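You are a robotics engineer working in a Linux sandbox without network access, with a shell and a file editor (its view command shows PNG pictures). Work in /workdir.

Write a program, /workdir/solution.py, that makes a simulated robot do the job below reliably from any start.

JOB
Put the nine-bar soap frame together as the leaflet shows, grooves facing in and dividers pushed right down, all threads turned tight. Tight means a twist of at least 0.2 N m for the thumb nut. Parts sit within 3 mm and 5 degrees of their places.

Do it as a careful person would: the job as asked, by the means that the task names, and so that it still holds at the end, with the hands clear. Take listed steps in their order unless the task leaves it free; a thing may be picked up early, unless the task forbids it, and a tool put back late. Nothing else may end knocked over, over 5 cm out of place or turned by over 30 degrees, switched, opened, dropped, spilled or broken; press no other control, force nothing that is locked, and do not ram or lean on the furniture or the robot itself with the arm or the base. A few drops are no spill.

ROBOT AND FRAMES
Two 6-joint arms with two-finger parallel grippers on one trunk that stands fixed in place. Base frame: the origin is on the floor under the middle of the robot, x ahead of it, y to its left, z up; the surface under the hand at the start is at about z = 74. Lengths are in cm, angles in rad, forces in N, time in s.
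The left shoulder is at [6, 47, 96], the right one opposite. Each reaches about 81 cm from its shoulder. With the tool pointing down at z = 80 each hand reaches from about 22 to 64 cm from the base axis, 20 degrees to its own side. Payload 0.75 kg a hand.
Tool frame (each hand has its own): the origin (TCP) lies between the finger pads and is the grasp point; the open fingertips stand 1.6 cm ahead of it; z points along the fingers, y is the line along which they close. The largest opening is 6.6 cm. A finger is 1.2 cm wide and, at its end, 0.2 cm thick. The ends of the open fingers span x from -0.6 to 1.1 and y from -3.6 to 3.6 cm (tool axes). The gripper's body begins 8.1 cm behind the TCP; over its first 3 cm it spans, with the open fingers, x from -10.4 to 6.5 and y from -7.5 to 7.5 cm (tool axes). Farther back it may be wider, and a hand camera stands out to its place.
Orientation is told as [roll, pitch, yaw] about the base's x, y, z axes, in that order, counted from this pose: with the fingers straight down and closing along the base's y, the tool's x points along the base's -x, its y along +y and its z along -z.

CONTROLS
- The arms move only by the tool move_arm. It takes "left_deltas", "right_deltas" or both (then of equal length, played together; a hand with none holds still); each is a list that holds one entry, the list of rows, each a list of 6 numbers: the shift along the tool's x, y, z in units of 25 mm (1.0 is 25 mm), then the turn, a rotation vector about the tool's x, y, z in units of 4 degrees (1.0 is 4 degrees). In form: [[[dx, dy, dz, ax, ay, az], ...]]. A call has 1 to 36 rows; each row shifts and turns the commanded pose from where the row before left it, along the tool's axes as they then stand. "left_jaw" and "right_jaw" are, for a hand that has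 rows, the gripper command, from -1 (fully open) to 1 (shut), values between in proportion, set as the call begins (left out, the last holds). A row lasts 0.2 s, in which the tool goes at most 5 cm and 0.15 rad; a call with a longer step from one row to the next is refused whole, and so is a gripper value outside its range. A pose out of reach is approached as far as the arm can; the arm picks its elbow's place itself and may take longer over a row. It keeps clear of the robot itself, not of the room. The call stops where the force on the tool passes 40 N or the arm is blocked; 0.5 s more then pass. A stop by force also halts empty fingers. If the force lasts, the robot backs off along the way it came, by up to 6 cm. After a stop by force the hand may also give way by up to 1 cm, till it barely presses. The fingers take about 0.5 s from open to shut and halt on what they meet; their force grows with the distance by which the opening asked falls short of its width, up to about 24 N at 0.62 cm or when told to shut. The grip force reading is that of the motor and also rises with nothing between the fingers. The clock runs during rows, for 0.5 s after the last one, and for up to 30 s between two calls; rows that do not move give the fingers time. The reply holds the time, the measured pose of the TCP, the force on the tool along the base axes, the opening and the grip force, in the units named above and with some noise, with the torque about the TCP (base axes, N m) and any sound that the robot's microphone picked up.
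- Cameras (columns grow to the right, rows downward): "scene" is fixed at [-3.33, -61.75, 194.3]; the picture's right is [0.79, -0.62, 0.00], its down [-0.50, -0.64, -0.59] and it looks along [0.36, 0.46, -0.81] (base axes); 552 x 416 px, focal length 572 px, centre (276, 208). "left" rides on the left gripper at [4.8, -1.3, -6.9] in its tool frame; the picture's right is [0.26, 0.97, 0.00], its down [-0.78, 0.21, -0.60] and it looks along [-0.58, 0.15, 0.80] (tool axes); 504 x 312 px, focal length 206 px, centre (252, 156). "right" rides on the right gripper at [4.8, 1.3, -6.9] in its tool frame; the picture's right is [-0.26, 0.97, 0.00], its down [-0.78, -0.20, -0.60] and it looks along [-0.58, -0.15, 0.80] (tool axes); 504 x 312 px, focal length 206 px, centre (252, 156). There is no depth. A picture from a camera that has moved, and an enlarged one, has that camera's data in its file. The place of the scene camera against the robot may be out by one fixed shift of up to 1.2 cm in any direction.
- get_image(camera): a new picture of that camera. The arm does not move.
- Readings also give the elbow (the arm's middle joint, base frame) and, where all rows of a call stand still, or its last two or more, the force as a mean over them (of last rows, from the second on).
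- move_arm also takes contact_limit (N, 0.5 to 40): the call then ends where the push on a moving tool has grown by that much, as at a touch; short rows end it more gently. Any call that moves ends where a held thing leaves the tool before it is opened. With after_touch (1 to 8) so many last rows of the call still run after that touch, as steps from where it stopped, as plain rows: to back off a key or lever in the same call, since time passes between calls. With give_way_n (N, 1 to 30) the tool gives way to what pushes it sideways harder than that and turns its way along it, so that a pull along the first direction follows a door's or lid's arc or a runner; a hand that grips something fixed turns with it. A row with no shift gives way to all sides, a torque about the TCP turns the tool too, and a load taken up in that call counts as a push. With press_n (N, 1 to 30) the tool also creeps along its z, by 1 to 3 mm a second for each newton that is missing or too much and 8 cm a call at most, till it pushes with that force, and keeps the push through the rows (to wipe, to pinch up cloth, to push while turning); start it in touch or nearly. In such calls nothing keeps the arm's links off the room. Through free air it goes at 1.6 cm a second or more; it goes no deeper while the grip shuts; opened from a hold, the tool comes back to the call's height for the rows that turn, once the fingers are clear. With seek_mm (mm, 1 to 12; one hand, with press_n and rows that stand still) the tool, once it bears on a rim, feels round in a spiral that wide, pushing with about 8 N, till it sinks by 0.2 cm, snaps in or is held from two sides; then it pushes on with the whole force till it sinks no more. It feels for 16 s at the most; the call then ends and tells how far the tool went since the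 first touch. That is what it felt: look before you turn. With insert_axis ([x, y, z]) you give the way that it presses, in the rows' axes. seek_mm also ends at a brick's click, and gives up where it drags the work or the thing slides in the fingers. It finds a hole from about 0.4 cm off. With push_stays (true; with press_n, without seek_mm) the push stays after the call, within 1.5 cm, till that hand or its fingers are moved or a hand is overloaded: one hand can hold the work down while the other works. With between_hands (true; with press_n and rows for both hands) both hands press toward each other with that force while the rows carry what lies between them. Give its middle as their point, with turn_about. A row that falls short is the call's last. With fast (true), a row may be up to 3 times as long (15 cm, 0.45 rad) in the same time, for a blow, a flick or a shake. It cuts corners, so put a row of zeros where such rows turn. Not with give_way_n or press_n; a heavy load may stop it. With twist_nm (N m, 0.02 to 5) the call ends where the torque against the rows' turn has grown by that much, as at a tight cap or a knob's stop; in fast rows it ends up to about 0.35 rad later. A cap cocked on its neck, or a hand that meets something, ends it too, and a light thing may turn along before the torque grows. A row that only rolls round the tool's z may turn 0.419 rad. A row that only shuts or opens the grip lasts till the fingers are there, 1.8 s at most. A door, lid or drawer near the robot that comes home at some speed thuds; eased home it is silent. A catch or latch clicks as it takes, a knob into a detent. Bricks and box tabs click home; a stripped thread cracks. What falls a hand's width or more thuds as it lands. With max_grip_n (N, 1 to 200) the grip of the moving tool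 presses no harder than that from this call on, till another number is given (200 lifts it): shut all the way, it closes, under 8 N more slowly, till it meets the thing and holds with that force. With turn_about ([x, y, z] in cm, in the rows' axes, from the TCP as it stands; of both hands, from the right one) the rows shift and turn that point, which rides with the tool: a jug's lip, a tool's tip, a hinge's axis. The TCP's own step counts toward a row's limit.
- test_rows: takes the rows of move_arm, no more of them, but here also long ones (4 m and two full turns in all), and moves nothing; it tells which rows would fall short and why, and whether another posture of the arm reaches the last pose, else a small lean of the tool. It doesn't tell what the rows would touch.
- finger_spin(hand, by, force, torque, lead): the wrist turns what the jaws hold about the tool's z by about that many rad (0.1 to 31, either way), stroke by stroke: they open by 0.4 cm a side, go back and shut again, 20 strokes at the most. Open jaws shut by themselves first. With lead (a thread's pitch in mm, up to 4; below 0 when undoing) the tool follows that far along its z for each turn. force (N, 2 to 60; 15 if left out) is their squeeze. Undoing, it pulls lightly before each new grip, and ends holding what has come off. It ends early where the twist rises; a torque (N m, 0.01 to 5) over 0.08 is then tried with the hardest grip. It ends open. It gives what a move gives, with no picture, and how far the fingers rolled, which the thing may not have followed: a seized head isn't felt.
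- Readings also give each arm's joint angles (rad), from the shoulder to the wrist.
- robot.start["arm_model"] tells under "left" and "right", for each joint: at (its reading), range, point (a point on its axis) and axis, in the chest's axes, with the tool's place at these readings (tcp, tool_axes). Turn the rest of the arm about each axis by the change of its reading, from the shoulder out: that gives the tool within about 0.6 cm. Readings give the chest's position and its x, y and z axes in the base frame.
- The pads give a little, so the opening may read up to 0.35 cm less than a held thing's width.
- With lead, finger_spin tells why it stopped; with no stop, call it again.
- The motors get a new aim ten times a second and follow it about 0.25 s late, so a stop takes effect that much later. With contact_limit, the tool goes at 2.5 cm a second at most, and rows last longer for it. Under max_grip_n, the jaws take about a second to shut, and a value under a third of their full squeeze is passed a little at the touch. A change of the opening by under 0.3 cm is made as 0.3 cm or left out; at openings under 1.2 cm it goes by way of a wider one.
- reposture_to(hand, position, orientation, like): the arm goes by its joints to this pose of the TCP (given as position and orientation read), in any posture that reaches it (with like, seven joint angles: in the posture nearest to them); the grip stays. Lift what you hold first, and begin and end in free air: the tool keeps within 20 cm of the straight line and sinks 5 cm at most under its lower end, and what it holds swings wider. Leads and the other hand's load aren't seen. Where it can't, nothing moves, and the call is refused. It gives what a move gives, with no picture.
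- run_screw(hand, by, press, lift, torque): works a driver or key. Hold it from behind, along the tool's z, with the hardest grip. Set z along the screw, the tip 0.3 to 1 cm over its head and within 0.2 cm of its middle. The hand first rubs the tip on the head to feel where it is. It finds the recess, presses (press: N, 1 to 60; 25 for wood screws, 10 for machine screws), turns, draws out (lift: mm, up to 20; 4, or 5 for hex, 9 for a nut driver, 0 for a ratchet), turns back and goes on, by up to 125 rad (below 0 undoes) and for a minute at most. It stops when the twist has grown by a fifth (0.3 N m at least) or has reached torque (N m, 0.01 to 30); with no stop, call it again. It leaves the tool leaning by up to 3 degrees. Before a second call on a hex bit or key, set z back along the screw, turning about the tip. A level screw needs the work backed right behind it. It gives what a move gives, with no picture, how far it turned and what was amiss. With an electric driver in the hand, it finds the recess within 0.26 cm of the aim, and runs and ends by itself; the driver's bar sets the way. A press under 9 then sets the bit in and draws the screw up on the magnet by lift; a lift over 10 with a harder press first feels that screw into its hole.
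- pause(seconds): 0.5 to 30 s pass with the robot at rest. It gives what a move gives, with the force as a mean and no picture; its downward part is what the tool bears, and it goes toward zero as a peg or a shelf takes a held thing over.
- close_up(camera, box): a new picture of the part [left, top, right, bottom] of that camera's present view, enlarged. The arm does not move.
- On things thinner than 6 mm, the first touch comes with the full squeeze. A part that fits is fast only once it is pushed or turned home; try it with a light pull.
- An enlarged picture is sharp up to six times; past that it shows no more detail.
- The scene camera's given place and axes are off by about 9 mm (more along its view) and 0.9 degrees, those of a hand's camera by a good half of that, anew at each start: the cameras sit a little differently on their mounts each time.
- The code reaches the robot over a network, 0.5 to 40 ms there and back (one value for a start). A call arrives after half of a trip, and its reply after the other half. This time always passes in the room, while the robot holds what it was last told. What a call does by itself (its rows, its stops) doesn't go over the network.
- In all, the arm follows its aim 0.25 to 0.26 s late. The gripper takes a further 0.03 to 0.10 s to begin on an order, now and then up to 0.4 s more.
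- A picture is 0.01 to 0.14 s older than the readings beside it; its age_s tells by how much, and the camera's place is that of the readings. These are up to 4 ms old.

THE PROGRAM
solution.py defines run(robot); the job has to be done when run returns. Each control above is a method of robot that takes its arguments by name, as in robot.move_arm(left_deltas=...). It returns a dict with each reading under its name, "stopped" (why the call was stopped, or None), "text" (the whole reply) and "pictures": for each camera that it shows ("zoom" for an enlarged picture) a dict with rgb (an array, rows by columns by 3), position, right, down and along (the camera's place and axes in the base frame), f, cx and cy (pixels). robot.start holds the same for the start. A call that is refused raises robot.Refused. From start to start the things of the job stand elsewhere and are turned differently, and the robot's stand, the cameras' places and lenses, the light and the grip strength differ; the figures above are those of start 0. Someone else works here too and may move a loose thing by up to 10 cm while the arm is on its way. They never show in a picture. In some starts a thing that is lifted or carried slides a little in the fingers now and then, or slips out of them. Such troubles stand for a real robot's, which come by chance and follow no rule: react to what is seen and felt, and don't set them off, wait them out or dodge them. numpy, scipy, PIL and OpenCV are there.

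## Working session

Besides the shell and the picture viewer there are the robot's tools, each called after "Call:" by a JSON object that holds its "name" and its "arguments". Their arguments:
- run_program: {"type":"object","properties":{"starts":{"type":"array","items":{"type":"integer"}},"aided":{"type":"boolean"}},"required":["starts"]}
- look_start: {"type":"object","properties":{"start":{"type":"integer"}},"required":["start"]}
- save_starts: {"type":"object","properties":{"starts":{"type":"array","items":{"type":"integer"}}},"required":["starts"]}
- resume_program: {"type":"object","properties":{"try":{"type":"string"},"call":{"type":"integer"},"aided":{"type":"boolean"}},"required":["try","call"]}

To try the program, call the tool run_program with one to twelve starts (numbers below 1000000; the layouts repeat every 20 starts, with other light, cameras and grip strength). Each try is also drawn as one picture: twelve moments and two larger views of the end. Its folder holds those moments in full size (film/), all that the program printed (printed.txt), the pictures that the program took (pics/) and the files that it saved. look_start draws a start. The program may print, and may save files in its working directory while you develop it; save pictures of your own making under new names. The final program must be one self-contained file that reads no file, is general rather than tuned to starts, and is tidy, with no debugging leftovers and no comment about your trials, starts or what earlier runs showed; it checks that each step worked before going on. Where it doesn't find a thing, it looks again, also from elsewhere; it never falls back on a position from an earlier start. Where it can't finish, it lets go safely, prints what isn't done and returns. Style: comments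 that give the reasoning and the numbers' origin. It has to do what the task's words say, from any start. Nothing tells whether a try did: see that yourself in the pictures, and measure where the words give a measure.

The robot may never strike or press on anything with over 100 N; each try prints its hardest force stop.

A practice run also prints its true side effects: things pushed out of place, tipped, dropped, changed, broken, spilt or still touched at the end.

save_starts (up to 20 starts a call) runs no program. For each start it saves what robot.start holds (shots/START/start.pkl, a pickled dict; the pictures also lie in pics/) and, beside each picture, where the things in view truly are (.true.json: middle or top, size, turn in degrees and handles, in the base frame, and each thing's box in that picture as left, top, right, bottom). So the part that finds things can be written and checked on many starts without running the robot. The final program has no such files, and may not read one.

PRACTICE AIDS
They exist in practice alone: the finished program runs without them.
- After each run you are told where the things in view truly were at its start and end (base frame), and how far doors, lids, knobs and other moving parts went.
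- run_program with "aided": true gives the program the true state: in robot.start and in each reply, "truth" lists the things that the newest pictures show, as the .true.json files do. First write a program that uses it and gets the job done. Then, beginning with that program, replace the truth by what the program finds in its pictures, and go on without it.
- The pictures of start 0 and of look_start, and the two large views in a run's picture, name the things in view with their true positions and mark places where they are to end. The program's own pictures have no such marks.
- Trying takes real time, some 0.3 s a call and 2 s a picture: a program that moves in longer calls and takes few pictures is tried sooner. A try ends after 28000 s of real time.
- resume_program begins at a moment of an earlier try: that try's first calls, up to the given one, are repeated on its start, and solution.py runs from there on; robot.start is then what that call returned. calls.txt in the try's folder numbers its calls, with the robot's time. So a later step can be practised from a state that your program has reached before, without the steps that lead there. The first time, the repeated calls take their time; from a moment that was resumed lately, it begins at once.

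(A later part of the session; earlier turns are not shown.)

```bash
cd /workdir && ls -la . src && cat src/a_geom.py src/b_model.py
```

```text
.:
total 6136
drwxr-xr-x 10 agent agent    4096 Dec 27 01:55 .
drwxr-xr-x 22 root  root     4096 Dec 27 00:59 ..
-rw-r--r--  1 agent agent    2089 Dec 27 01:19 G.pkl
drwxr-xr-x  2 agent agent    4096 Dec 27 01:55 __pycache__
-rw-r--r--  1 agent agent   81783 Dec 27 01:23 armerr.pkl
-rwxr-xr-x  1 agent agent     159 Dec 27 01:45 build.sh
-rw-r--r--  1 agent agent    1082 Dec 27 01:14 cams5.pkl
-rw-r--r--  1 agent agent    1082 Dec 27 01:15 cams5b.pkl
-rw-r--r--  1 agent agent 6019328 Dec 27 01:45 contrasts.npy
-rw-r--r--  1 agent agent    2355 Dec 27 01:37 dev.py
-rw-r--r--  1 agent agent    2351 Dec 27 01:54 devhook.py
-rw-r--r--  1 agent agent    1742 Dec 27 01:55 exp.py
-rw-r--r--  1 agent agent    2352 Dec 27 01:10 explib.py
-rw-r--r--  1 agent agent    2404 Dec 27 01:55 explib2.py
-rw-r--r--  1 agent agent    1199 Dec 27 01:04 kin.py
-rw-r--r--  1 agent agent     554 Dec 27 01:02 mont.py
drwxr-xr-x  3 agent agent    4096 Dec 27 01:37 old
-rw-r--r--  1 agent agent     341 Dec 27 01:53 ov.py
drwxr-xr-x  2 agent agent    4096 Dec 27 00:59 pics
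drwxr-xr-x 19 agent agent    4096 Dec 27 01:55 runs
drwxr-xr-x 22 agent agent    4096 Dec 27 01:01 shots
-rw-r--r--  1 agent agent   62046 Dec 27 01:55 solution.py
drwxr-xr-x  2 agent agent    4096 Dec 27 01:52 src
drwxr-xr-x  3 agent agent    4096 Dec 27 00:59 start0
-rw-r--r--  1 agent agent     432 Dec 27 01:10 stitch.py
-rw-r--r--  1 agent agent     784 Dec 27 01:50 t1.py
-rw-r--r--  1 agent agent    1959 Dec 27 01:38 t2.py
-rw-r--r--  1 agent agent     889 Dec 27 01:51 t2b.py
-rw-r--r--  1 agent agent     695 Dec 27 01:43 t3.py
drwxr-xr-x  2 agent agent    4096 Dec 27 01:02 view

src:
total 72
drwxr-xr-x  2 agent agent  4096 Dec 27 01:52 .
drwxr-xr-x 10 agent agent  4096 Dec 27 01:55 ..
-rw-r--r--  1 agent agent  1434 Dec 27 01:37 a_geom.py
-rw-r--r--  1 agent agent 11628 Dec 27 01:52 b_model.py
-rw-r--r--  1 agent agent 19795 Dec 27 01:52 c_vision.py
-rw-r--r--  1 agent agent 10121 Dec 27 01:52 d_arm.py
-rw-r--r--  1 agent agent  9775 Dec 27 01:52 e_cell.py
-rw-r--r--  1 agent agent  2796 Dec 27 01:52 g_grasp.py
import copy
import itertools

import cv2
import numpy as np
from scipy.spatial.transform import Rotation

# ---------------------------------------------------------------------------------------------
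# Poses: 4 x 4 matrices, lengths in cm, angles in rad
# ---------------------------------------------------------------------------------------------

DEG = np.pi / 180
X, Y, Z = np.eye(3)


def turn(vector):
    return cv2.Rodrigues(np.array(vector, float))[0]


def turn_of(matrix):
    return Rotation.from_matrix(matrix).as_rotvec()


def pose(position=(0, 0, 0), rotation=np.eye(3)):
    T = np.eye(4)
    T[:3, :3], T[:3, 3] = rotation, position
    return T


def flat(x, y, z, yaw=0.0):
    return pose((x, y, z), turn(Z * yaw))


def inverse(T):
    return pose(-T[:3, :3].T @ T[:3, 3], T[:3, :3].T)


def apply(T, points):
    return np.asarray(points, float) @ T[:3, :3].T + T[:3, 3]


def step_pose(step):
    return pose(step[:3], turn(step[3:]))


def step_between(A, B):
    """Shift and turn that lead from pose A to pose B, in A's axes."""
    T = inverse(A) @ B
    return np.r_[T[:3, 3], turn_of(T[:3, :3])]


def shifted(T, shift):
    return pose(T[:3, 3] + shift, T[:3, :3])


def yaw_of(T):
    return np.arctan2(T[1, 0], T[0, 0])


def wrap(angle, period=2 * np.pi):
    return (angle + period / 2) % period - period / 2


def unit(vector):
    return vector / np.linalg.norm(vector)


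norm = np.linalg.norm


# ---------------------------------------------------------------------------------------------
# Models of the things. Each is a few convex solids; its origin is the middle of its foot,
# x runs along it and z up.
# ---------------------------------------------------------------------------------------------

TABLE_Z = 74.0
TABLE, WHITE, BROWN, YELLOW, RACK, BLUE, PINK, GROOVE, BLACK, STEEL, HOLE, FINGER, HIDDEN = range(13)


class Solid:
    """The convex body between two matching rings of corners."""

    def __init__(self, first, second, tint):
        first, second = np.array(first, float), np.array(second, float)
        n = len(first)
        self.tint = tint
        self.corners = np.vstack([first, second])
        ring = [(i, (i + 1) % n) for i in range(n)]
        self.edges = np.array(ring + [(a + n, b + n) for a, b in ring] + [(i, i + n) for i in range(n)])
        caps = [np.cross(r[1] - r[0], r[2] - r[0]) for r in (first, second)]
        normals = np.vstack([np.cross(np.roll(first, -1, 0) - first, second - first)] + caps)
        points = np.vstack([first, first[0], second[0]])
        outward = np.sign(np.sum(normals * (points - self.corners.mean(0)), axis=1))
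        self.normals = normals * (outward / norm(normals, axis=1))[:, None]
        self.offsets = np.sum(self.normals * points, axis=1)


def prism(outline, axis, low, high, tint):
    """A convex outline, given in the two other axes, drawn out along one axis."""
    return Solid(*(np.insert(np.array(outline, float), axis, level, axis=1) for level in (low, high)), tint)


def oblong(xs, ys, z):
    return [(xs[0], ys[0], z), (xs[1], ys[0], z), (xs[1], ys[1], z), (xs[0], ys[1], z)]


def box(xs, ys, zs, tint):
    return Solid(oblong(xs, ys, zs[0]), oblong(xs, ys, zs[1]), tint)


def disc(x, y, radius, zs, tint, sides=20):
    angles = np.arange(sides) * 2 * np.pi / sides
    return prism(np.c_[x + radius * np.cos(angles), y + radius * np.sin(angles)], 2, zs[0], zs[1], tint)


def span(half):
    return -half, half


G = dict(plate=1.6, floor=1.88, floor_x=9.85, floor_y=7.45, plate_x=13.5, plate_y=10.5,
         post_in=11.09, post_out=12.5, post_y0=6.31, post_y1=9.35, top=6.2, lead=0.15, lead_h=0.4,
         wing_x=8.7, wing_in=8.67, wing_out=9.35, wing_top=6.2, wlead=0.15, wlead_h=0.4,
         stud_x=11.8, stud_y=8.05, stud_r=0.3, stud_top=8.8, stud_c=0.05,
         side_l=11.0, side_g=3.35, end_l=7.45, end_g=2.55, wall_t=0.55, wall_h=4.6, groove=0.21, groove_y=0.15,
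         flare=0.16, flare_h=0.3, end_c=0.12, end_ch=0.25, side_c=0.12, side_ch=0.25,
         long_l=10.25, long_g=3.35, cross_l=7.85, cross_g=2.55, div_t=0.15, div_h=4.2, slot=0.21, slot_h=2.05,
         sflare=0.17, sflare_h=0.28, div_c=0.19, div_ch=0.3,
         bar_l=13.0, bar_w=1.0, bar_h=1.2, hole_x=11.8, hole_r=0.4, nut_r=1.35, nut_h=1.6, nut_hole=0.33,
         board=0.8, rail_x=7.0, rail_y0=-3.55, rail_y1=10.5, brail_x=7.0, brail_w=0.58, brail_y0=-11.8, brail_y1=-4.45,
         rail_w=0.58, rail_top=2.2, srail_x=5.2, lrack_x=13.5, srack_x=10, rack_y=12.5,
         f_z=1.52, f_x0=-0.11, f_x1=0.88, f_t=0.158, f_r0=-1.09, f_r1=1.41, f_rt=1.42, f_y=-0.013, f_ry=0.258)


def base_solids():
    g = G
    solids = [box(span(g['plate_x']), span(g['plate_y']), (0, g['plate']), WHITE),
              box(span(g['floor_x']), span(g['floor_y']), (g['plate'], g['floor']), WHITE)]
    for sx, sy in itertools.product((1, -1), repeat=2):
        post = [(g['post_in'], g['plate']), (g['post_out'], g['plate']), (g['post_out'], g['top']),
                (g['post_in'] + g['lead'], g['top']), (g['post_in'], g['top'] - g['lead_h'])]
        wing = [(g['wing_in'], g['plate']), (g['wing_out'], g['plate']), (g['wing_out'], g['wing_top']),
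                (g['wing_in'] + g['wlead'], g['wing_top']), (g['wing_in'], g['wing_top'] - g['wlead_h'])]
        solids += [prism(np.array(post) * (sx, 1), 1, sy * g['post_y0'], sy * g['post_y1'], BROWN),
                   prism(np.array(wing) * (sy, 1), 0, sx * g['wing_x'], sx * g['post_in'], BROWN),
                   disc(sx * g['stud_x'], sy * g['stud_y'], g['stud_r'], (g['top'], g['stud_top'] - g['stud_c']), STEEL)]
    return solids


def wall_solids(half, groove_at, c, ch):
    """A side or an end: a back plate and three panels with the grooves between them, facing +y."""
    g = G
    h, w, f, fh = g['wall_h'], g['groove'], g['flare'], g['flare_h']
    back = [(-half + c, 0), (half - c, 0), (half, ch), (half, h), (-half, h), (-half, ch)]
    a, b = groove_at - w, groove_at + w
    middle = [(-a, 0), (a, 0), (a, h - fh), (a - f, h), (-a + f, h), (-a, h - fh)]
    outer = np.array([(b, 0), (half - c, 0), (half, ch), (half, h), (b + f, h), (b, h - fh)])
    return [prism(back, 1, -g['wall_t'], g['groove_y'], YELLOW)] + [
        prism(panel, 1, g['groove_y'], g['wall_t'], YELLOW) for panel in (middle, outer, outer * (-1, 1))] + [
        box((k * a, k * b), (g['groove_y'], g['wall_t'] - 0.002), (0.002, h - fh), GROOVE) for k in (1, -1)]


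def divider_solids(half, slot_at, slots_up, tint):
    g = G
    h, m, f, fh, c, ch = g['div_h'], g['slot_h'], g['sflare'], g['sflare_h'], g['div_c'], g['div_ch']
    a, b = slot_at - g['slot'], slot_at + g['slot']
    if slots_up:
        strip = [(-half + c, 0), (half - c, 0), (half, ch), (half, m), (-half, m), (-half, ch)]
        middle = [(-a, m), (a, m), (a, h - fh), (a - f, h), (-a + f, h), (-a, h - fh)]
        outer = np.array([(b, m), (half, m), (half, h), (b + f, h), (b, h - fh)])
    else:
        strip = [(-half, m), (half, m), (half, h), (-half, h)]
        middle = [(-a, m), (a, m), (a, fh), (a - f, 0), (-a + f, 0), (-a, fh)]
        outer = np.array([(b, m), (half, m), (half, ch), (half - c, 0), (b + f, 0), (b, fh)])
    return [prism(part, 1, -g['div_t'], g['div_t'], tint) for part in (strip, middle, outer, outer * (-1, 1))]


def bar_solids():
    g = G
    return [box(span(g['bar_l']), span(g['bar_w']), (0, g['bar_h']), BROWN)] + [
        disc(x, 0, g['hole_r'], (-0.002, g['bar_h'] + 0.002), HOLE, 12) for x in span(g['hole_x'])]


def nut_solids():
    g = G
    return [disc(0, 0, g['nut_r'], (0, g['nut_h']), BLACK, 12),
            disc(0, 0, g['nut_hole'], (-0.002, g['nut_h'] + 0.002), HOLE, 12)]


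def rack_solids(half, rail_at, for_bars):
    g = G
    solids = [box(span(half), span(g['rack_y']), (0, g['board']), RACK)]
    for x in span(rail_at):
        solids.append(box((x - g['rail_w'], x + g['rail_w']), (g['rail_y0'], g['rail_y1']), (g['board'], g['rail_top']), RACK))
    for x in span(g['brail_x']) if for_bars else ():
        solids.append(box((x - g['brail_w'], x + g['brail_w']), (g['brail_y0'], g['brail_y1']), (g['board'], 1.6), RACK))
    return solids


def finger_solids(side):
    g = G
    def level(z):
        k = (g['f_z'] - z) / 2.75
        mix = lambda a, b: g[a] + k * (g[b] - g[a])
        return oblong((mix('f_x0', 'f_r0'), mix('f_x1', 'f_r1')), (side * mix('f_y', 'f_ry'), side * mix('f_t', 'f_rt')), z)
    rings = [level(-1.23)] + [oblong(xs, side * np.array(ys), z) for xs, ys, z in (
        ((-2.05, 2.0), (0.45, 2.25), -3.45), ((-2.65, 2.85), (0.55, 2.45), -4.75), ((-2.65, 3.05), (0.55, 2.45), -7.7))]
    return [Solid(level(g['f_z']), level(-1.23), FINGER)] + [Solid(a, b, HIDDEN) for a, b in zip(rings, rings[1:])]


def gripper_solids():
    """The gripper's body as the task gives it, and the wrist behind it."""
    return [box((-10.4, 6.5), span(7.5), (-11.1, -8.1), HIDDEN), box((-10.4, 6.5), span(4.5), (-15.0, -11.1), HIDDEN),
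            box(span(3.5), span(4.0), (-23.0, -15.0), HIDDEN)]


def make_solids():
    g = G
    return {'base': base_solids(),
            'side': wall_solids(g['side_l'], g['side_g'], g['side_c'], g['side_ch']),
            'end': wall_solids(g['end_l'], g['end_g'], g['end_c'], g['end_ch']),
            'long divider': divider_solids(g['long_l'], g['long_g'], True, BLUE),
            'cross divider': divider_solids(g['cross_l'], g['cross_g'], False, PINK),
            'bar': bar_solids(), 'nut': nut_solids(),
            'long rack': rack_solids(g['lrack_x'], g['rail_x'], True),
            'short rack': rack_solids(g['srack_x'], g['srail_x'], False),
            'finger+': finger_solids(1), 'finger-': finger_solids(-1), 'hand': gripper_solids(),
            'link': [box(span(4.0), span(5.0), (-4.0, 34.0), HIDDEN)]}


class Shape:
    """A model's solids, with their planes and points along their edges gathered for distance tests."""

    def __init__(self, solids):
        self.solids = solids
        self.normals = np.vstack([solid.normals for solid in solids])
        self.offsets = np.concatenate([solid.offsets for solid in solids])
        self.firsts = np.cumsum([0] + [len(solid.offsets) for solid in solids[:-1]])
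        points = np.vstack([np.linspace(a, b, int(norm(b - a) / 0.7) + 2)
                            for solid in solids for a, b in solid.corners[solid.edges]])
        self.points = points[np.unique(np.round(points / 0.2), axis=0, return_index=True)[1]]
        self.low, self.high = points.min(0), points.max(0)
        self.middle, self.size = (self.low + self.high) / 2, self.high - self.low
        self.corners = np.array(list(itertools.product(*zip(self.low, self.high))))

    def distance(self, points, enough):
        near = points[np.all((points > self.low - enough) & (points < self.high + enough), axis=1)]
        if not len(near):
            return enough
        return min(np.maximum.reduceat(near @ self.normals.T - self.offsets, self.firsts, axis=1).min(), enough)


SHAPES = {kind: Shape(solids) for kind, solids in make_solids().items()}


class Body:
    """A thing, a hand or a camera, with its pose in the frame of whatever carries it."""

    def __init__(self, kind, local=np.eye(4), parent=None):
        self.kind, self.local, self.parent = kind, local, parent
        self.shape = SHAPES.get(kind)

    @property
    def T(self):
        return self.local if self.parent is None else self.parent.T @ self.local

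    @property
    def at(self):
        return self.T[:3, 3]

    @property
    def middle(self):
        return apply(self.T, self.shape.middle)

    @property
    def corners(self):
        return apply(self.T, self.shape.corners)

    def put(self, T):
        self.local = T if self.parent is None else inverse(self.parent.T) @ T

    def hand_to(self, parent):
        T = self.T
        self.parent = parent
        self.put(T)

    def chain(self):
        return [self] + (self.parent.chain() if self.parent else [])

    def state(self):
        return self.local

    def restate(self, state, step):
        self.local = state @ step_pose(step)

    def twists(self):
        """Shift and turn, in its own axes, for a unit of each of the six numbers that place it."""
        return np.eye(6)


def gap(movers, obstacles, table=False, enough=5.0):
    """The least distance between two sets of bodies, below 0 where they overlap, and enough at the most."""
    least = enough
    placed = [(body.shape, body.T, body.middle) for body in obstacles]
    for mover in movers:
        own, T, middle = mover.shape, mover.T, mover.middle
        if table:
            least = min(least, apply(T, own.points)[:, 2].min() - TABLE_Z)
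        for shape, U, other_middle in placed:
            if norm(middle - other_middle) < (norm(own.size) + norm(shape.size)) / 2 + least:
                between = inverse(U) @ T
                least = min(least, shape.distance(apply(between, own.points), max(least, 0)),
                            own.distance(apply(inverse(between), shape.points), max(least, 0)))
    return least
```

```bash
cd /workdir && cat src/c_vision.py
```

```text
# ---------------------------------------------------------------------------------------------
# Seeing: the models' edges are drawn into each picture and pulled onto the picture's edges
# ---------------------------------------------------------------------------------------------

# Look of each material on a level face: log brightness, log red/green, log blue/green.
LOOKS = np.array([
    (5.20, 0.08, -0.18),    # table
    (5.45, 0.00, 0.00),     # white
    (4.65, 0.27, -0.28),    # brown
    (5.00, 0.15, -0.47),    # yellow
    (4.90, 0.16, -0.29),    # rack
    (5.00, -0.27, 0.19),    # blue
    (5.05, 0.55, 0.14),     # pink
    (4.30, 0.19, -0.55),    # groove
    (4.30, -0.02, 0.03),    # black
    (4.90, 0.00, 0.00),     # steel
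    (3.40, 0.20, -0.20),    # hole
    (3.70, 0.02, -0.02),    # finger
    (3.70, 0.00, 0.00)])    # hidden
UPRIGHT_SHADE = np.array([-0.55, 0.06, -0.12])      # an upright face is darker, and tinged by the table
LOOK_SPREAD = np.array([0.35, 0.06, 0.08])
GAMMA = 2.0


def look_of(rgb):
    """Brightness and hue as logarithms, so that exposure and cast drop out of any difference."""
    logs = np.log(rgb + 8.0)
    return np.stack([np.log(rgb.mean(-1) + 8.0), logs[..., 0] - logs[..., 1], logs[..., 2] - logs[..., 1]], -1)


def sample(image, points):
    points = points.astype(np.float32)
    return cv2.remap(image, points[..., 0], points[..., 1], cv2.INTER_LINEAR, borderMode=cv2.BORDER_REPLICATE)


class View:
    """One picture, plain or enlarged, and the camera (x right, y down, z along) that took it."""

    def __init__(self, picture, camera):
        self.camera = camera
        self.rgb = np.asarray(picture['rgb'], np.float32)
        self.f = picture['f']
        self.centre = np.array([picture['cx'], picture['cy']]) - 0.5
        self.size = np.array(self.rgb.shape[1::-1])

    def halved(self):
        half = copy.copy(self)
        half.size, half.f, half.centre = self.size // 2, self.f / 2, (self.centre - 0.5) / 2
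        even = self.rgb[:2 * half.size[1], :2 * half.size[0]]
        half.rgb = cv2.resize(even, tuple(half.size), interpolation=cv2.INTER_AREA)
        return half

    def pixels(self, in_camera):
        return self.f * in_camera[..., :2] / np.maximum(in_camera[..., 2:], 1e-3) + self.centre

    def project(self, points):
        return self.pixels(apply(inverse(self.camera.T), points))

    def rays(self, pixels):
        flat_part = (np.asarray(pixels, float) - self.centre) / self.f
        return np.concatenate([flat_part, np.ones_like(flat_part[..., :1])], -1)

    def on_level(self, pixels, z):
        T = self.camera.T
        rays = self.rays(pixels) @ T[:3, :3].T
        return T[:3, 3] + rays * ((z - T[2, 3]) / np.minimum(rays[..., 2:], -1e-3))

    def inside(self, pixels, margin=0):
        return np.all((pixels >= margin) & (pixels <= self.size - 1 - margin), axis=-1)

    def cast(self, pixels, bodies):
        """Depth, material and face normal (camera axes) of what the models show at these pixels."""
        to_camera = inverse(self.camera.T)
        rays = self.rays(pixels)
        up = to_camera[:3, 2]
        depth = (TABLE_Z - self.camera.at[2]) / np.minimum(rays @ up, -1e-3)
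        tint, normal = np.full(len(rays), TABLE), np.tile(up, (len(rays), 1))
        low, high = pixels.min(0), pixels.max(0)
        for body in bodies:
            T = to_camera @ body.T
            for solid in body.shape.solids:
                corners = apply(T, solid.corners)
                if corners[:, 2].max() < 0.5:
                    continue
                near = np.arange(len(rays))
                if corners[:, 2].min() > 0.5:
                    drawn = self.pixels(corners)
                    a, b = drawn.min(0), drawn.max(0)
                    if (a > high).any() or (b < low).any():
                        continue
                    near = np.flatnonzero((pixels[:, 0] >= a[0]) & (pixels[:, 0] <= b[0])
                                          & (pixels[:, 1] >= a[1]) & (pixels[:, 1] <= b[1]))
                normals = solid.normals @ T[:3, :3].T
                slope = rays[near] @ normals.T
                t = (solid.offsets + normals @ T[:3, 3]) / np.where(np.abs(slope) < 1e-9, 1e-9, slope)
                entries = np.where(slope < 0, t, -1e9)
                entry, leave = entries.max(1, initial=-1e9), np.where(slope >= 0, t, 1e9).min(1, initial=1e9)
                hit = (entry < leave) & (entry > 0.5) & (entry < depth[near])
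                if hit.any():
                    depth[near[hit]], tint[near[hit]] = entry[hit], solid.tint
                    normal[near[hit]] = normals[entries[hit].argmax(1)]
        return depth, tint, normal


class Marks:
    """Points on the visible edges of some bodies in one view, with the contrast expected there."""

    def __init__(self, view, bodies, scene, spacing=6.0):
        self.view, self.bodies = view, list(bodies)
        to_camera = inverse(view.camera.T)
        found = [self.spread(k, to_camera @ body.T, spacing) for k, body in enumerate(self.bodies)]
        self.owner, self.local, self.points, along, self.edge = (np.concatenate(column) for column in zip(*found))
        self.count = len(self.owner)
        if not self.count:
            return
        pixels = view.pixels(self.points)
        tangent = view.pixels(self.points + 0.01 * along) - pixels
        tangent /= norm(tangent, axis=1, keepdims=True) + 1e-12
        self.normal = tangent[:, ::-1] * (1, -1)
        # Rays just beside a point tell whether it is seen; rays farther out, what lies either side.
        beside = pixels + np.array([-0.05, 0.05, -1.8, 1.8])[:, None, None] * self.normal
        depth, tint, face = (a.reshape(4, self.count, *a.shape[1:]) for a in view.cast(beside.reshape(-1, 2), scene))
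        gap = depth[:2] - self.points[:, 2]
        seen = (gap.min(0) > -0.08) & (np.abs(gap).min(0) < 0.08)
        bent = np.sum(face[0] * face[1], axis=1) < 0.8
        real = (tint[0] != tint[1]) | bent | (np.abs(gap).max(0) > 0.25)
        clean = (tint[0] == tint[2]) & (tint[1] == tint[3]) & (tint != HIDDEN).all(0)
        clean &= (np.sum(face[:2] * face[2:], axis=2) > 0.8).all(0) | (tint[0] != tint[1])
        looks = LOOKS[tint[2:]]
        looks += UPRIGHT_SHADE * ((1 - np.clip(face[2:] @ to_camera[:3, 2], 0, 1)) * (tint[2:] < STEEL))[..., None]
        self.contrast = looks[1] - looks[0]
        self.tints = tint[2:].T
        # The hue of something nearly black tells little.
        dark = np.clip(np.exp(4.9 - looks[..., :1].min(0)), 1.0, 3.5)
        self.spreads = LOOK_SPREAD * dark ** (0.2, 1.0, 1.0)
        keep = seen & real & clean & (norm(self.contrast / self.spreads, axis=1) > 0.9)
        for name in ('owner', 'local', 'points', 'normal', 'contrast', 'spreads', 'tints', 'edge'):
            setattr(self, name, getattr(self, name)[keep])
        self.count = int(keep.sum())

    def spread(self, index, T, spacing):
        view, solids = self.view, self.bodies[index].shape.solids
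        ends = np.concatenate([solid.corners[solid.edges] for solid in solids])
        in_camera = apply(T, ends)
        depth = np.maximum(in_camera[..., 2].mean(1), 3.0)
        length = norm(ends[:, 1] - ends[:, 0], axis=1) * view.f / depth
        counts = np.where(length > 1.0, np.clip(np.round(length / spacing), 1, 300), 0).astype(int)
        edge = np.repeat(np.arange(len(ends)), counts)
        part = ((np.arange(len(edge)) - np.repeat(np.cumsum(counts) - counts, counts) + 0.5) / counts[edge])[:, None]
        local = ends[edge, 0] * (1 - part) + ends[edge, 1] * part
        points = apply(T, local)
        ok = (points[:, 2] > 1.5) & view.inside(view.pixels(points), 4)
        along = (in_camera[:, 1] - in_camera[:, 0])[edge[ok]]
        return np.full(ok.sum(), index), local[ok], points[ok], along, edge[ok] + 1000 * index

    def world(self):
        points = np.empty_like(self.local)
        for k, body in enumerate(self.bodies):
            points[self.owner == k] = apply(body.T, self.local[self.owner == k])
        return points

    def likeness(self, contrast):
        """0 to 1: how well a measured contrast agrees with the expected one, in kind and in size."""
        expected, measured = (self.contrast / self.spreads)[:, None], contrast / self.spreads[:, None]
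        share = np.sum(measured * expected, -1) / np.sum(expected ** 2, -1)
        # Shade may deepen a step in brightness, and blur may wash out half of a step in hue.
        light = np.maximum(np.abs(measured[..., 0] - 1.3 * expected[..., 0]) - 0.6 * np.abs(expected[..., 0]), 0)
        hue, own = measured[..., 1:], expected[..., 1:]
        depth = np.clip(np.sum(hue * own, -1) / (np.sum(own ** 2, -1) + 1e-6), 0.5, 1.4)
        miss = light ** 2 + np.sum((hue - depth[..., None] * own) ** 2, -1) / (1 + 0.03 * np.sum(own ** 2, -1))
        return np.clip(share / 0.4, 0, 1) / (1 + (miss / 3.0) ** 2)

    def search(self, reach):
        """Look across each mark, reach pixels either way, for the few edges that could be its own."""
        self.origin = self.view.project(self.world())
        limit = np.broadcast_to(reach, self.count)[:, None] + 0.5
        steps = np.arange(-int(limit.max()) - 3, int(limit.max()) + 4)
        line = self.origin[:, None] + steps[None, :, None] * self.normal[:, None]
        tangent = (self.normal[:, ::-1] * (-1, 1))[:, None]
        colours = sum(sample(self.view.rgb, line + k * tangent) for k in (-1.3, 0, 1.3)) / 3
        # The lens blurs the light itself, so an edge lies midway only with the gamma taken out.
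        light = 255 * (colours / 255) ** GAMMA
        slope = norm(light[:, 2:] - light[:, :-2], axis=2)
        before, here, after = slope[:, :-2], slope[:, 1:-1], slope[:, 2:]
        looks = look_of(colours)
        merit = self.likeness(looks[:, 4:] - looks[:, :-4])
        merit *= (here >= before) & (here > after) & self.view.inside(line[:, 2:-2], 2) & (np.abs(steps[2:-2]) <= limit)
        # A shadow's border is soft: it spreads its change over more pixels than a real edge.
        sharp = here / (norm(light[:, 4:] - light[:, :-4], axis=2) + 2.0)
        merit *= np.clip((sharp - 0.3) / 0.3, 0, 1)
        place = steps[2:-2] + 0.5 * (before - after) / np.minimum(before - 2 * here + after, -1e-6)
        best = np.argsort(-merit, axis=1)[:, :4]
        self.places, self.merits = np.take_along_axis(place, best, 1), np.take_along_axis(merit, best, 1)

    def misses(self, width):
        """Distance from each mark to its most likely edge, and the trust in that pairing."""
        now = np.sum((self.view.project(self.world()) - self.origin) * self.normal, axis=1)
        miss = self.places - now[:, None]
        trust = self.merits / (1 + (miss / np.reshape(width, (-1, 1))) ** 2) ** 2
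        best = trust.argmax(1)[:, None]
        miss, top = np.take_along_axis(miss, best, 1)[:, 0], np.take_along_axis(trust, best, 1)[:, 0]
        return miss, top * top / (trust.sum(1) + 1e-9)

    def errors(self):
        """Error in pixels shared by the marks of one edge: 0.4 in the picture, 0.2 mm in the model."""
        return np.hypot(0.4, 0.02 * self.view.f / self.points[:, 2])

    def hits(self):
        miss, trust = self.misses(3 * self.errors())
        return (np.abs(miss) < 2.5 * self.errors()) & (trust > 0.12)

    def slopes(self, free):
        """How far each mark moves across its edge for each of the numbers that place the free bodies."""
        C, points = self.view.camera.T, self.world()
        p = apply(inverse(C), points)
        across = np.c_[self.normal, -np.sum(self.normal * p[:, :2], axis=1) / p[:, 2]] * self.view.f / p[:, 2:]
        across = across @ C[:3, :3].T
        chains, camera_chain = [body.chain() for body in self.bodies], self.view.camera.chain()
        J = np.zeros((self.count, 6 * len(free)))
        for k, body in enumerate(free):
            sign = np.array([body in chain for chain in chains], float)[self.owner] - (body in camera_chain)
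            if sign.any():
                T = body.T
                moment = np.cross(points - T[:3, 3], across)
                J[:, 6 * k:6 * k + 6] = sign[:, None] * np.c_[across @ T[:3, :3], moment @ T[:3, :3]] @ body.twists()
        return J


def pair_up(marks, A, beam=80, most=110):
    """Decides which edge belongs to which mark, by a beam search; A holds the marks' moves per sigma.

    Each guess takes the marks in turn, pairs them with an edge or with none, and narrows its estimate.
    """
    chosen = np.flatnonzero(marks.merits[:, 0] > 0.1)
    if len(chosen) < 4:
        return np.zeros(A.shape[1])
    shuffle = np.random.default_rng(0)
    crowd = np.bincount(marks.owner)[marks.owner[chosen]] * np.bincount(marks.edge)[marks.edge[chosen]]
    chosen = chosen[np.argsort(shuffle.exponential(size=len(chosen)) * np.sqrt(crowd))[:most]]
    _, sizes, axes = np.linalg.svd(A[chosen], full_matrices=False)
    n = int(np.clip(np.sum(sizes > 1.0), 1, 18))
    means, spreads, scores = np.zeros((1, n)), np.eye(n)[None], np.zeros(1)
    key = shuffle.integers(1, 10 ** 9, n)
    errors = marks.errors()
    for i, a in zip(chosen, A[chosen] @ axes[:n].T):
        gain = spreads @ a
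        variance = gain @ a + (1.5 * errors[i]) ** 2 + 0.02 ** 2 * (a @ a)
        miss = marks.places[i] - (means @ a)[:, None]
        # Odds against a chance edge (one in 30 pixels); one mark in three may show no edge at all.
        odds = 8.0 * marks.merits[i] * np.exp(-0.5 * miss ** 2 / variance[:, None]) / np.sqrt(variance)[:, None]
        options = (scores[:, None] + np.log(np.c_[odds + 1e-9, np.full(len(means), 0.33)])).ravel()
        order = np.argsort(-options)[:3 * beam]
        parent, pick = np.divmod(order[options[order] > options.max() - 14], odds.shape[1] + 1)
        paired = (pick < odds.shape[1]) / variance[parent]
        moved = means[parent] + gain[parent] * (paired * miss[parent, np.minimum(pick, odds.shape[1] - 1)])[:, None]
        cells = np.round(moved * sizes[:n] / np.sqrt(len(chosen)) / 1.5).astype(np.int64) @ key
        keep = np.sort(np.unique(cells, return_index=True)[1])[:beam]
        parent, g = parent[keep], gain[parent[keep]]
        spreads = spreads[parent] - g[:, :, None] * g[:, None] * paired[keep, None, None]
        means, scores = moved[keep], options[order[keep]]
    return means[0] @ axes[:n]


def doubt(shift, angle):
    """Standard deviations of a pose along and about its own axes, from cm and degrees."""
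    return np.maximum(np.r_[np.broadcast_to(shift, 3), np.broadcast_to(angle, 3) * DEG], 1e-4)


class Belief:
    """A Kalman filter over the poses of all things, arms and cameras; each picture is one update."""

    def __init__(self):
        self.bodies, self.P = [], np.zeros((0, 0))

    def part(self, body):
        k = 6 * self.bodies.index(body)
        return slice(k, k + 6)

    def doubt(self, body):
        return np.sqrt(np.diag(self.P)[self.part(body)])

    def loosen(self, body, doubts, kept=1.0, frame=None):
        """Adds doubt, told in the body's axes or in another frame's; of the old doubt the share kept stays."""
        if body not in self.bodies:
            self.bodies.append(body)
            self.P = np.pad(self.P, (0, 6))
        root = np.diag(doubts)
        if frame is not None:
            T = inverse(body.T) @ frame
            R = T[:3, :3]
            root = np.block([[R, np.cross(T[:3, 3], R.T).T], [0 * R, R]]) @ root
        part = self.part(body)
        self.P[part] *= kept
        self.P[:, part] *= kept
        self.P[part, part] += root @ root.T

    def reset(self, body, doubts, frame=None):
        self.loosen(body, doubts, 0.0, frame)

    def forget(self, body):
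        part = self.part(body)
        self.P = np.delete(np.delete(self.P, part, 0), part, 1)
        self.bodies.remove(body)

    def saved(self):
        return [body.state() for body in self.bodies], self.P.copy()

    def restore(self, saved):
        self.step_from(saved[0], np.zeros(len(self.P)))
        self.P = saved[1].copy()

    def step_from(self, states, step):
        for body, state, own in zip(self.bodies, states, step.reshape(-1, 6)):
            body.restate(state, own)

    def update(self, view, bodies, scene):
        """Fits the bodies to one picture. Gives, for each, the share of its marks that fit and their number."""
        states, P = self.saved()
        root = np.linalg.cholesky(P + 1e-12 * np.eye(len(P)))
        step = np.zeros(len(P))
        marks = Marks(view, bodies, scene)
        if marks.count < 6:
            return {}
        reach = 3 * norm(marks.slopes(self.bodies) @ root, axis=1)
        coarse, scale = view, 1
        while np.percentile(reach, 80) > 36 * scale and scale < 4:
            coarse, scale = coarse.halved(), 2 * scale
        if reach.max() > 3:
            marks = Marks(coarse, bodies, scene, 4.0) if scale > 1 else marks
            if marks.count:
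                A = marks.slopes(self.bodies) @ root
                marks.search(np.clip(3.3 * norm(A, axis=1) + 2, 3, 45))
                step = root @ pair_up(marks, A)
                self.step_from(states, step)
        for widths in ((2.0 * scale + 2, 1.5 * scale + 1), (2.5, 2.0, 2.0))[0 if reach.max() > 3 else 1:]:
            marks = Marks(view, bodies, scene)
            if marks.count < 6:
                self.restore((states, P))
                return {}
            errors = marks.errors()
            marks.search(np.maximum(1.5 * widths[0], 3 * errors))
            for width in widths:
                miss, trust = marks.misses(np.maximum(width * errors, 0.5 * width))
                A = marks.slopes(self.bodies) @ root
                # An edge tells two things, where its two ends are, however many marks it bears.
                weight = trust / (0.5 ** 2 + errors ** 2 * np.maximum(np.bincount(marks.edge, trust)[marks.edge] / 2, 1))
                H = np.eye(len(P)) + A.T @ (A * weight[:, None])
                step = root @ np.linalg.solve(H, A.T @ (weight * (miss + A @ np.linalg.solve(root, step))))
                self.step_from(states, step)
        self.P = root @ np.linalg.solve(H, root.T)
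        hits = marks.hits()
        return {body: (hits[marks.owner == k].mean(), np.sum(marks.owner == k))
                for k, body in enumerate(marks.bodies) if np.any(marks.owner == k)}


def best_step(view, bodies, scene, mover, steps, blur):
    """Tries many steps of one body (a thing or the camera's carrier) against one view at once."""
    marks = Marks(view, bodies, scene, spacing=max(5.0, 2.5 * blur))
    if marks.count < 8:
        return np.zeros(6), 0.0
    looks = look_of(cv2.GaussianBlur(view.rgb, (0, 0), 0.6 * blur))
    T, to_camera = mover.T, inverse(view.camera.T)
    local = apply(inverse(T), marks.world())
    rotations = Rotation.from_rotvec(steps[:, 3:]).as_matrix()
    scores = []
    for k in range(0, len(steps), 1000):
        R, shift = rotations[k:k + 1000], steps[k:k + 1000, None, :3]
        moved = (local - shift) @ R if mover in view.camera.chain() else local @ R.transpose(0, 2, 1) + shift
        pixels = view.pixels(apply(to_camera @ T, moved)).transpose(1, 0, 2)
        across = 1.3 * blur * marks.normal[:, None]
        merit = marks.likeness(sample(looks, pixels + across) - sample(looks, pixels - across))
        scores.append(np.mean(merit * view.inside(pixels), axis=0))
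    scores = np.concatenate(scores)
    return steps[scores.argmax()], scores.max()


def grid(*ranges):
    """All steps of a six-axis grid; each range is (limit, pitch), or 0 for an axis that is held."""
    axes = [np.arange(-round(r[0] / r[1]), round(r[0] / r[1]) + 1) * r[1] if r else [0.0] for r in ranges]
    return np.stack(np.meshgrid(*axes, indexing='ij'), -1).reshape(-1, 6)
```

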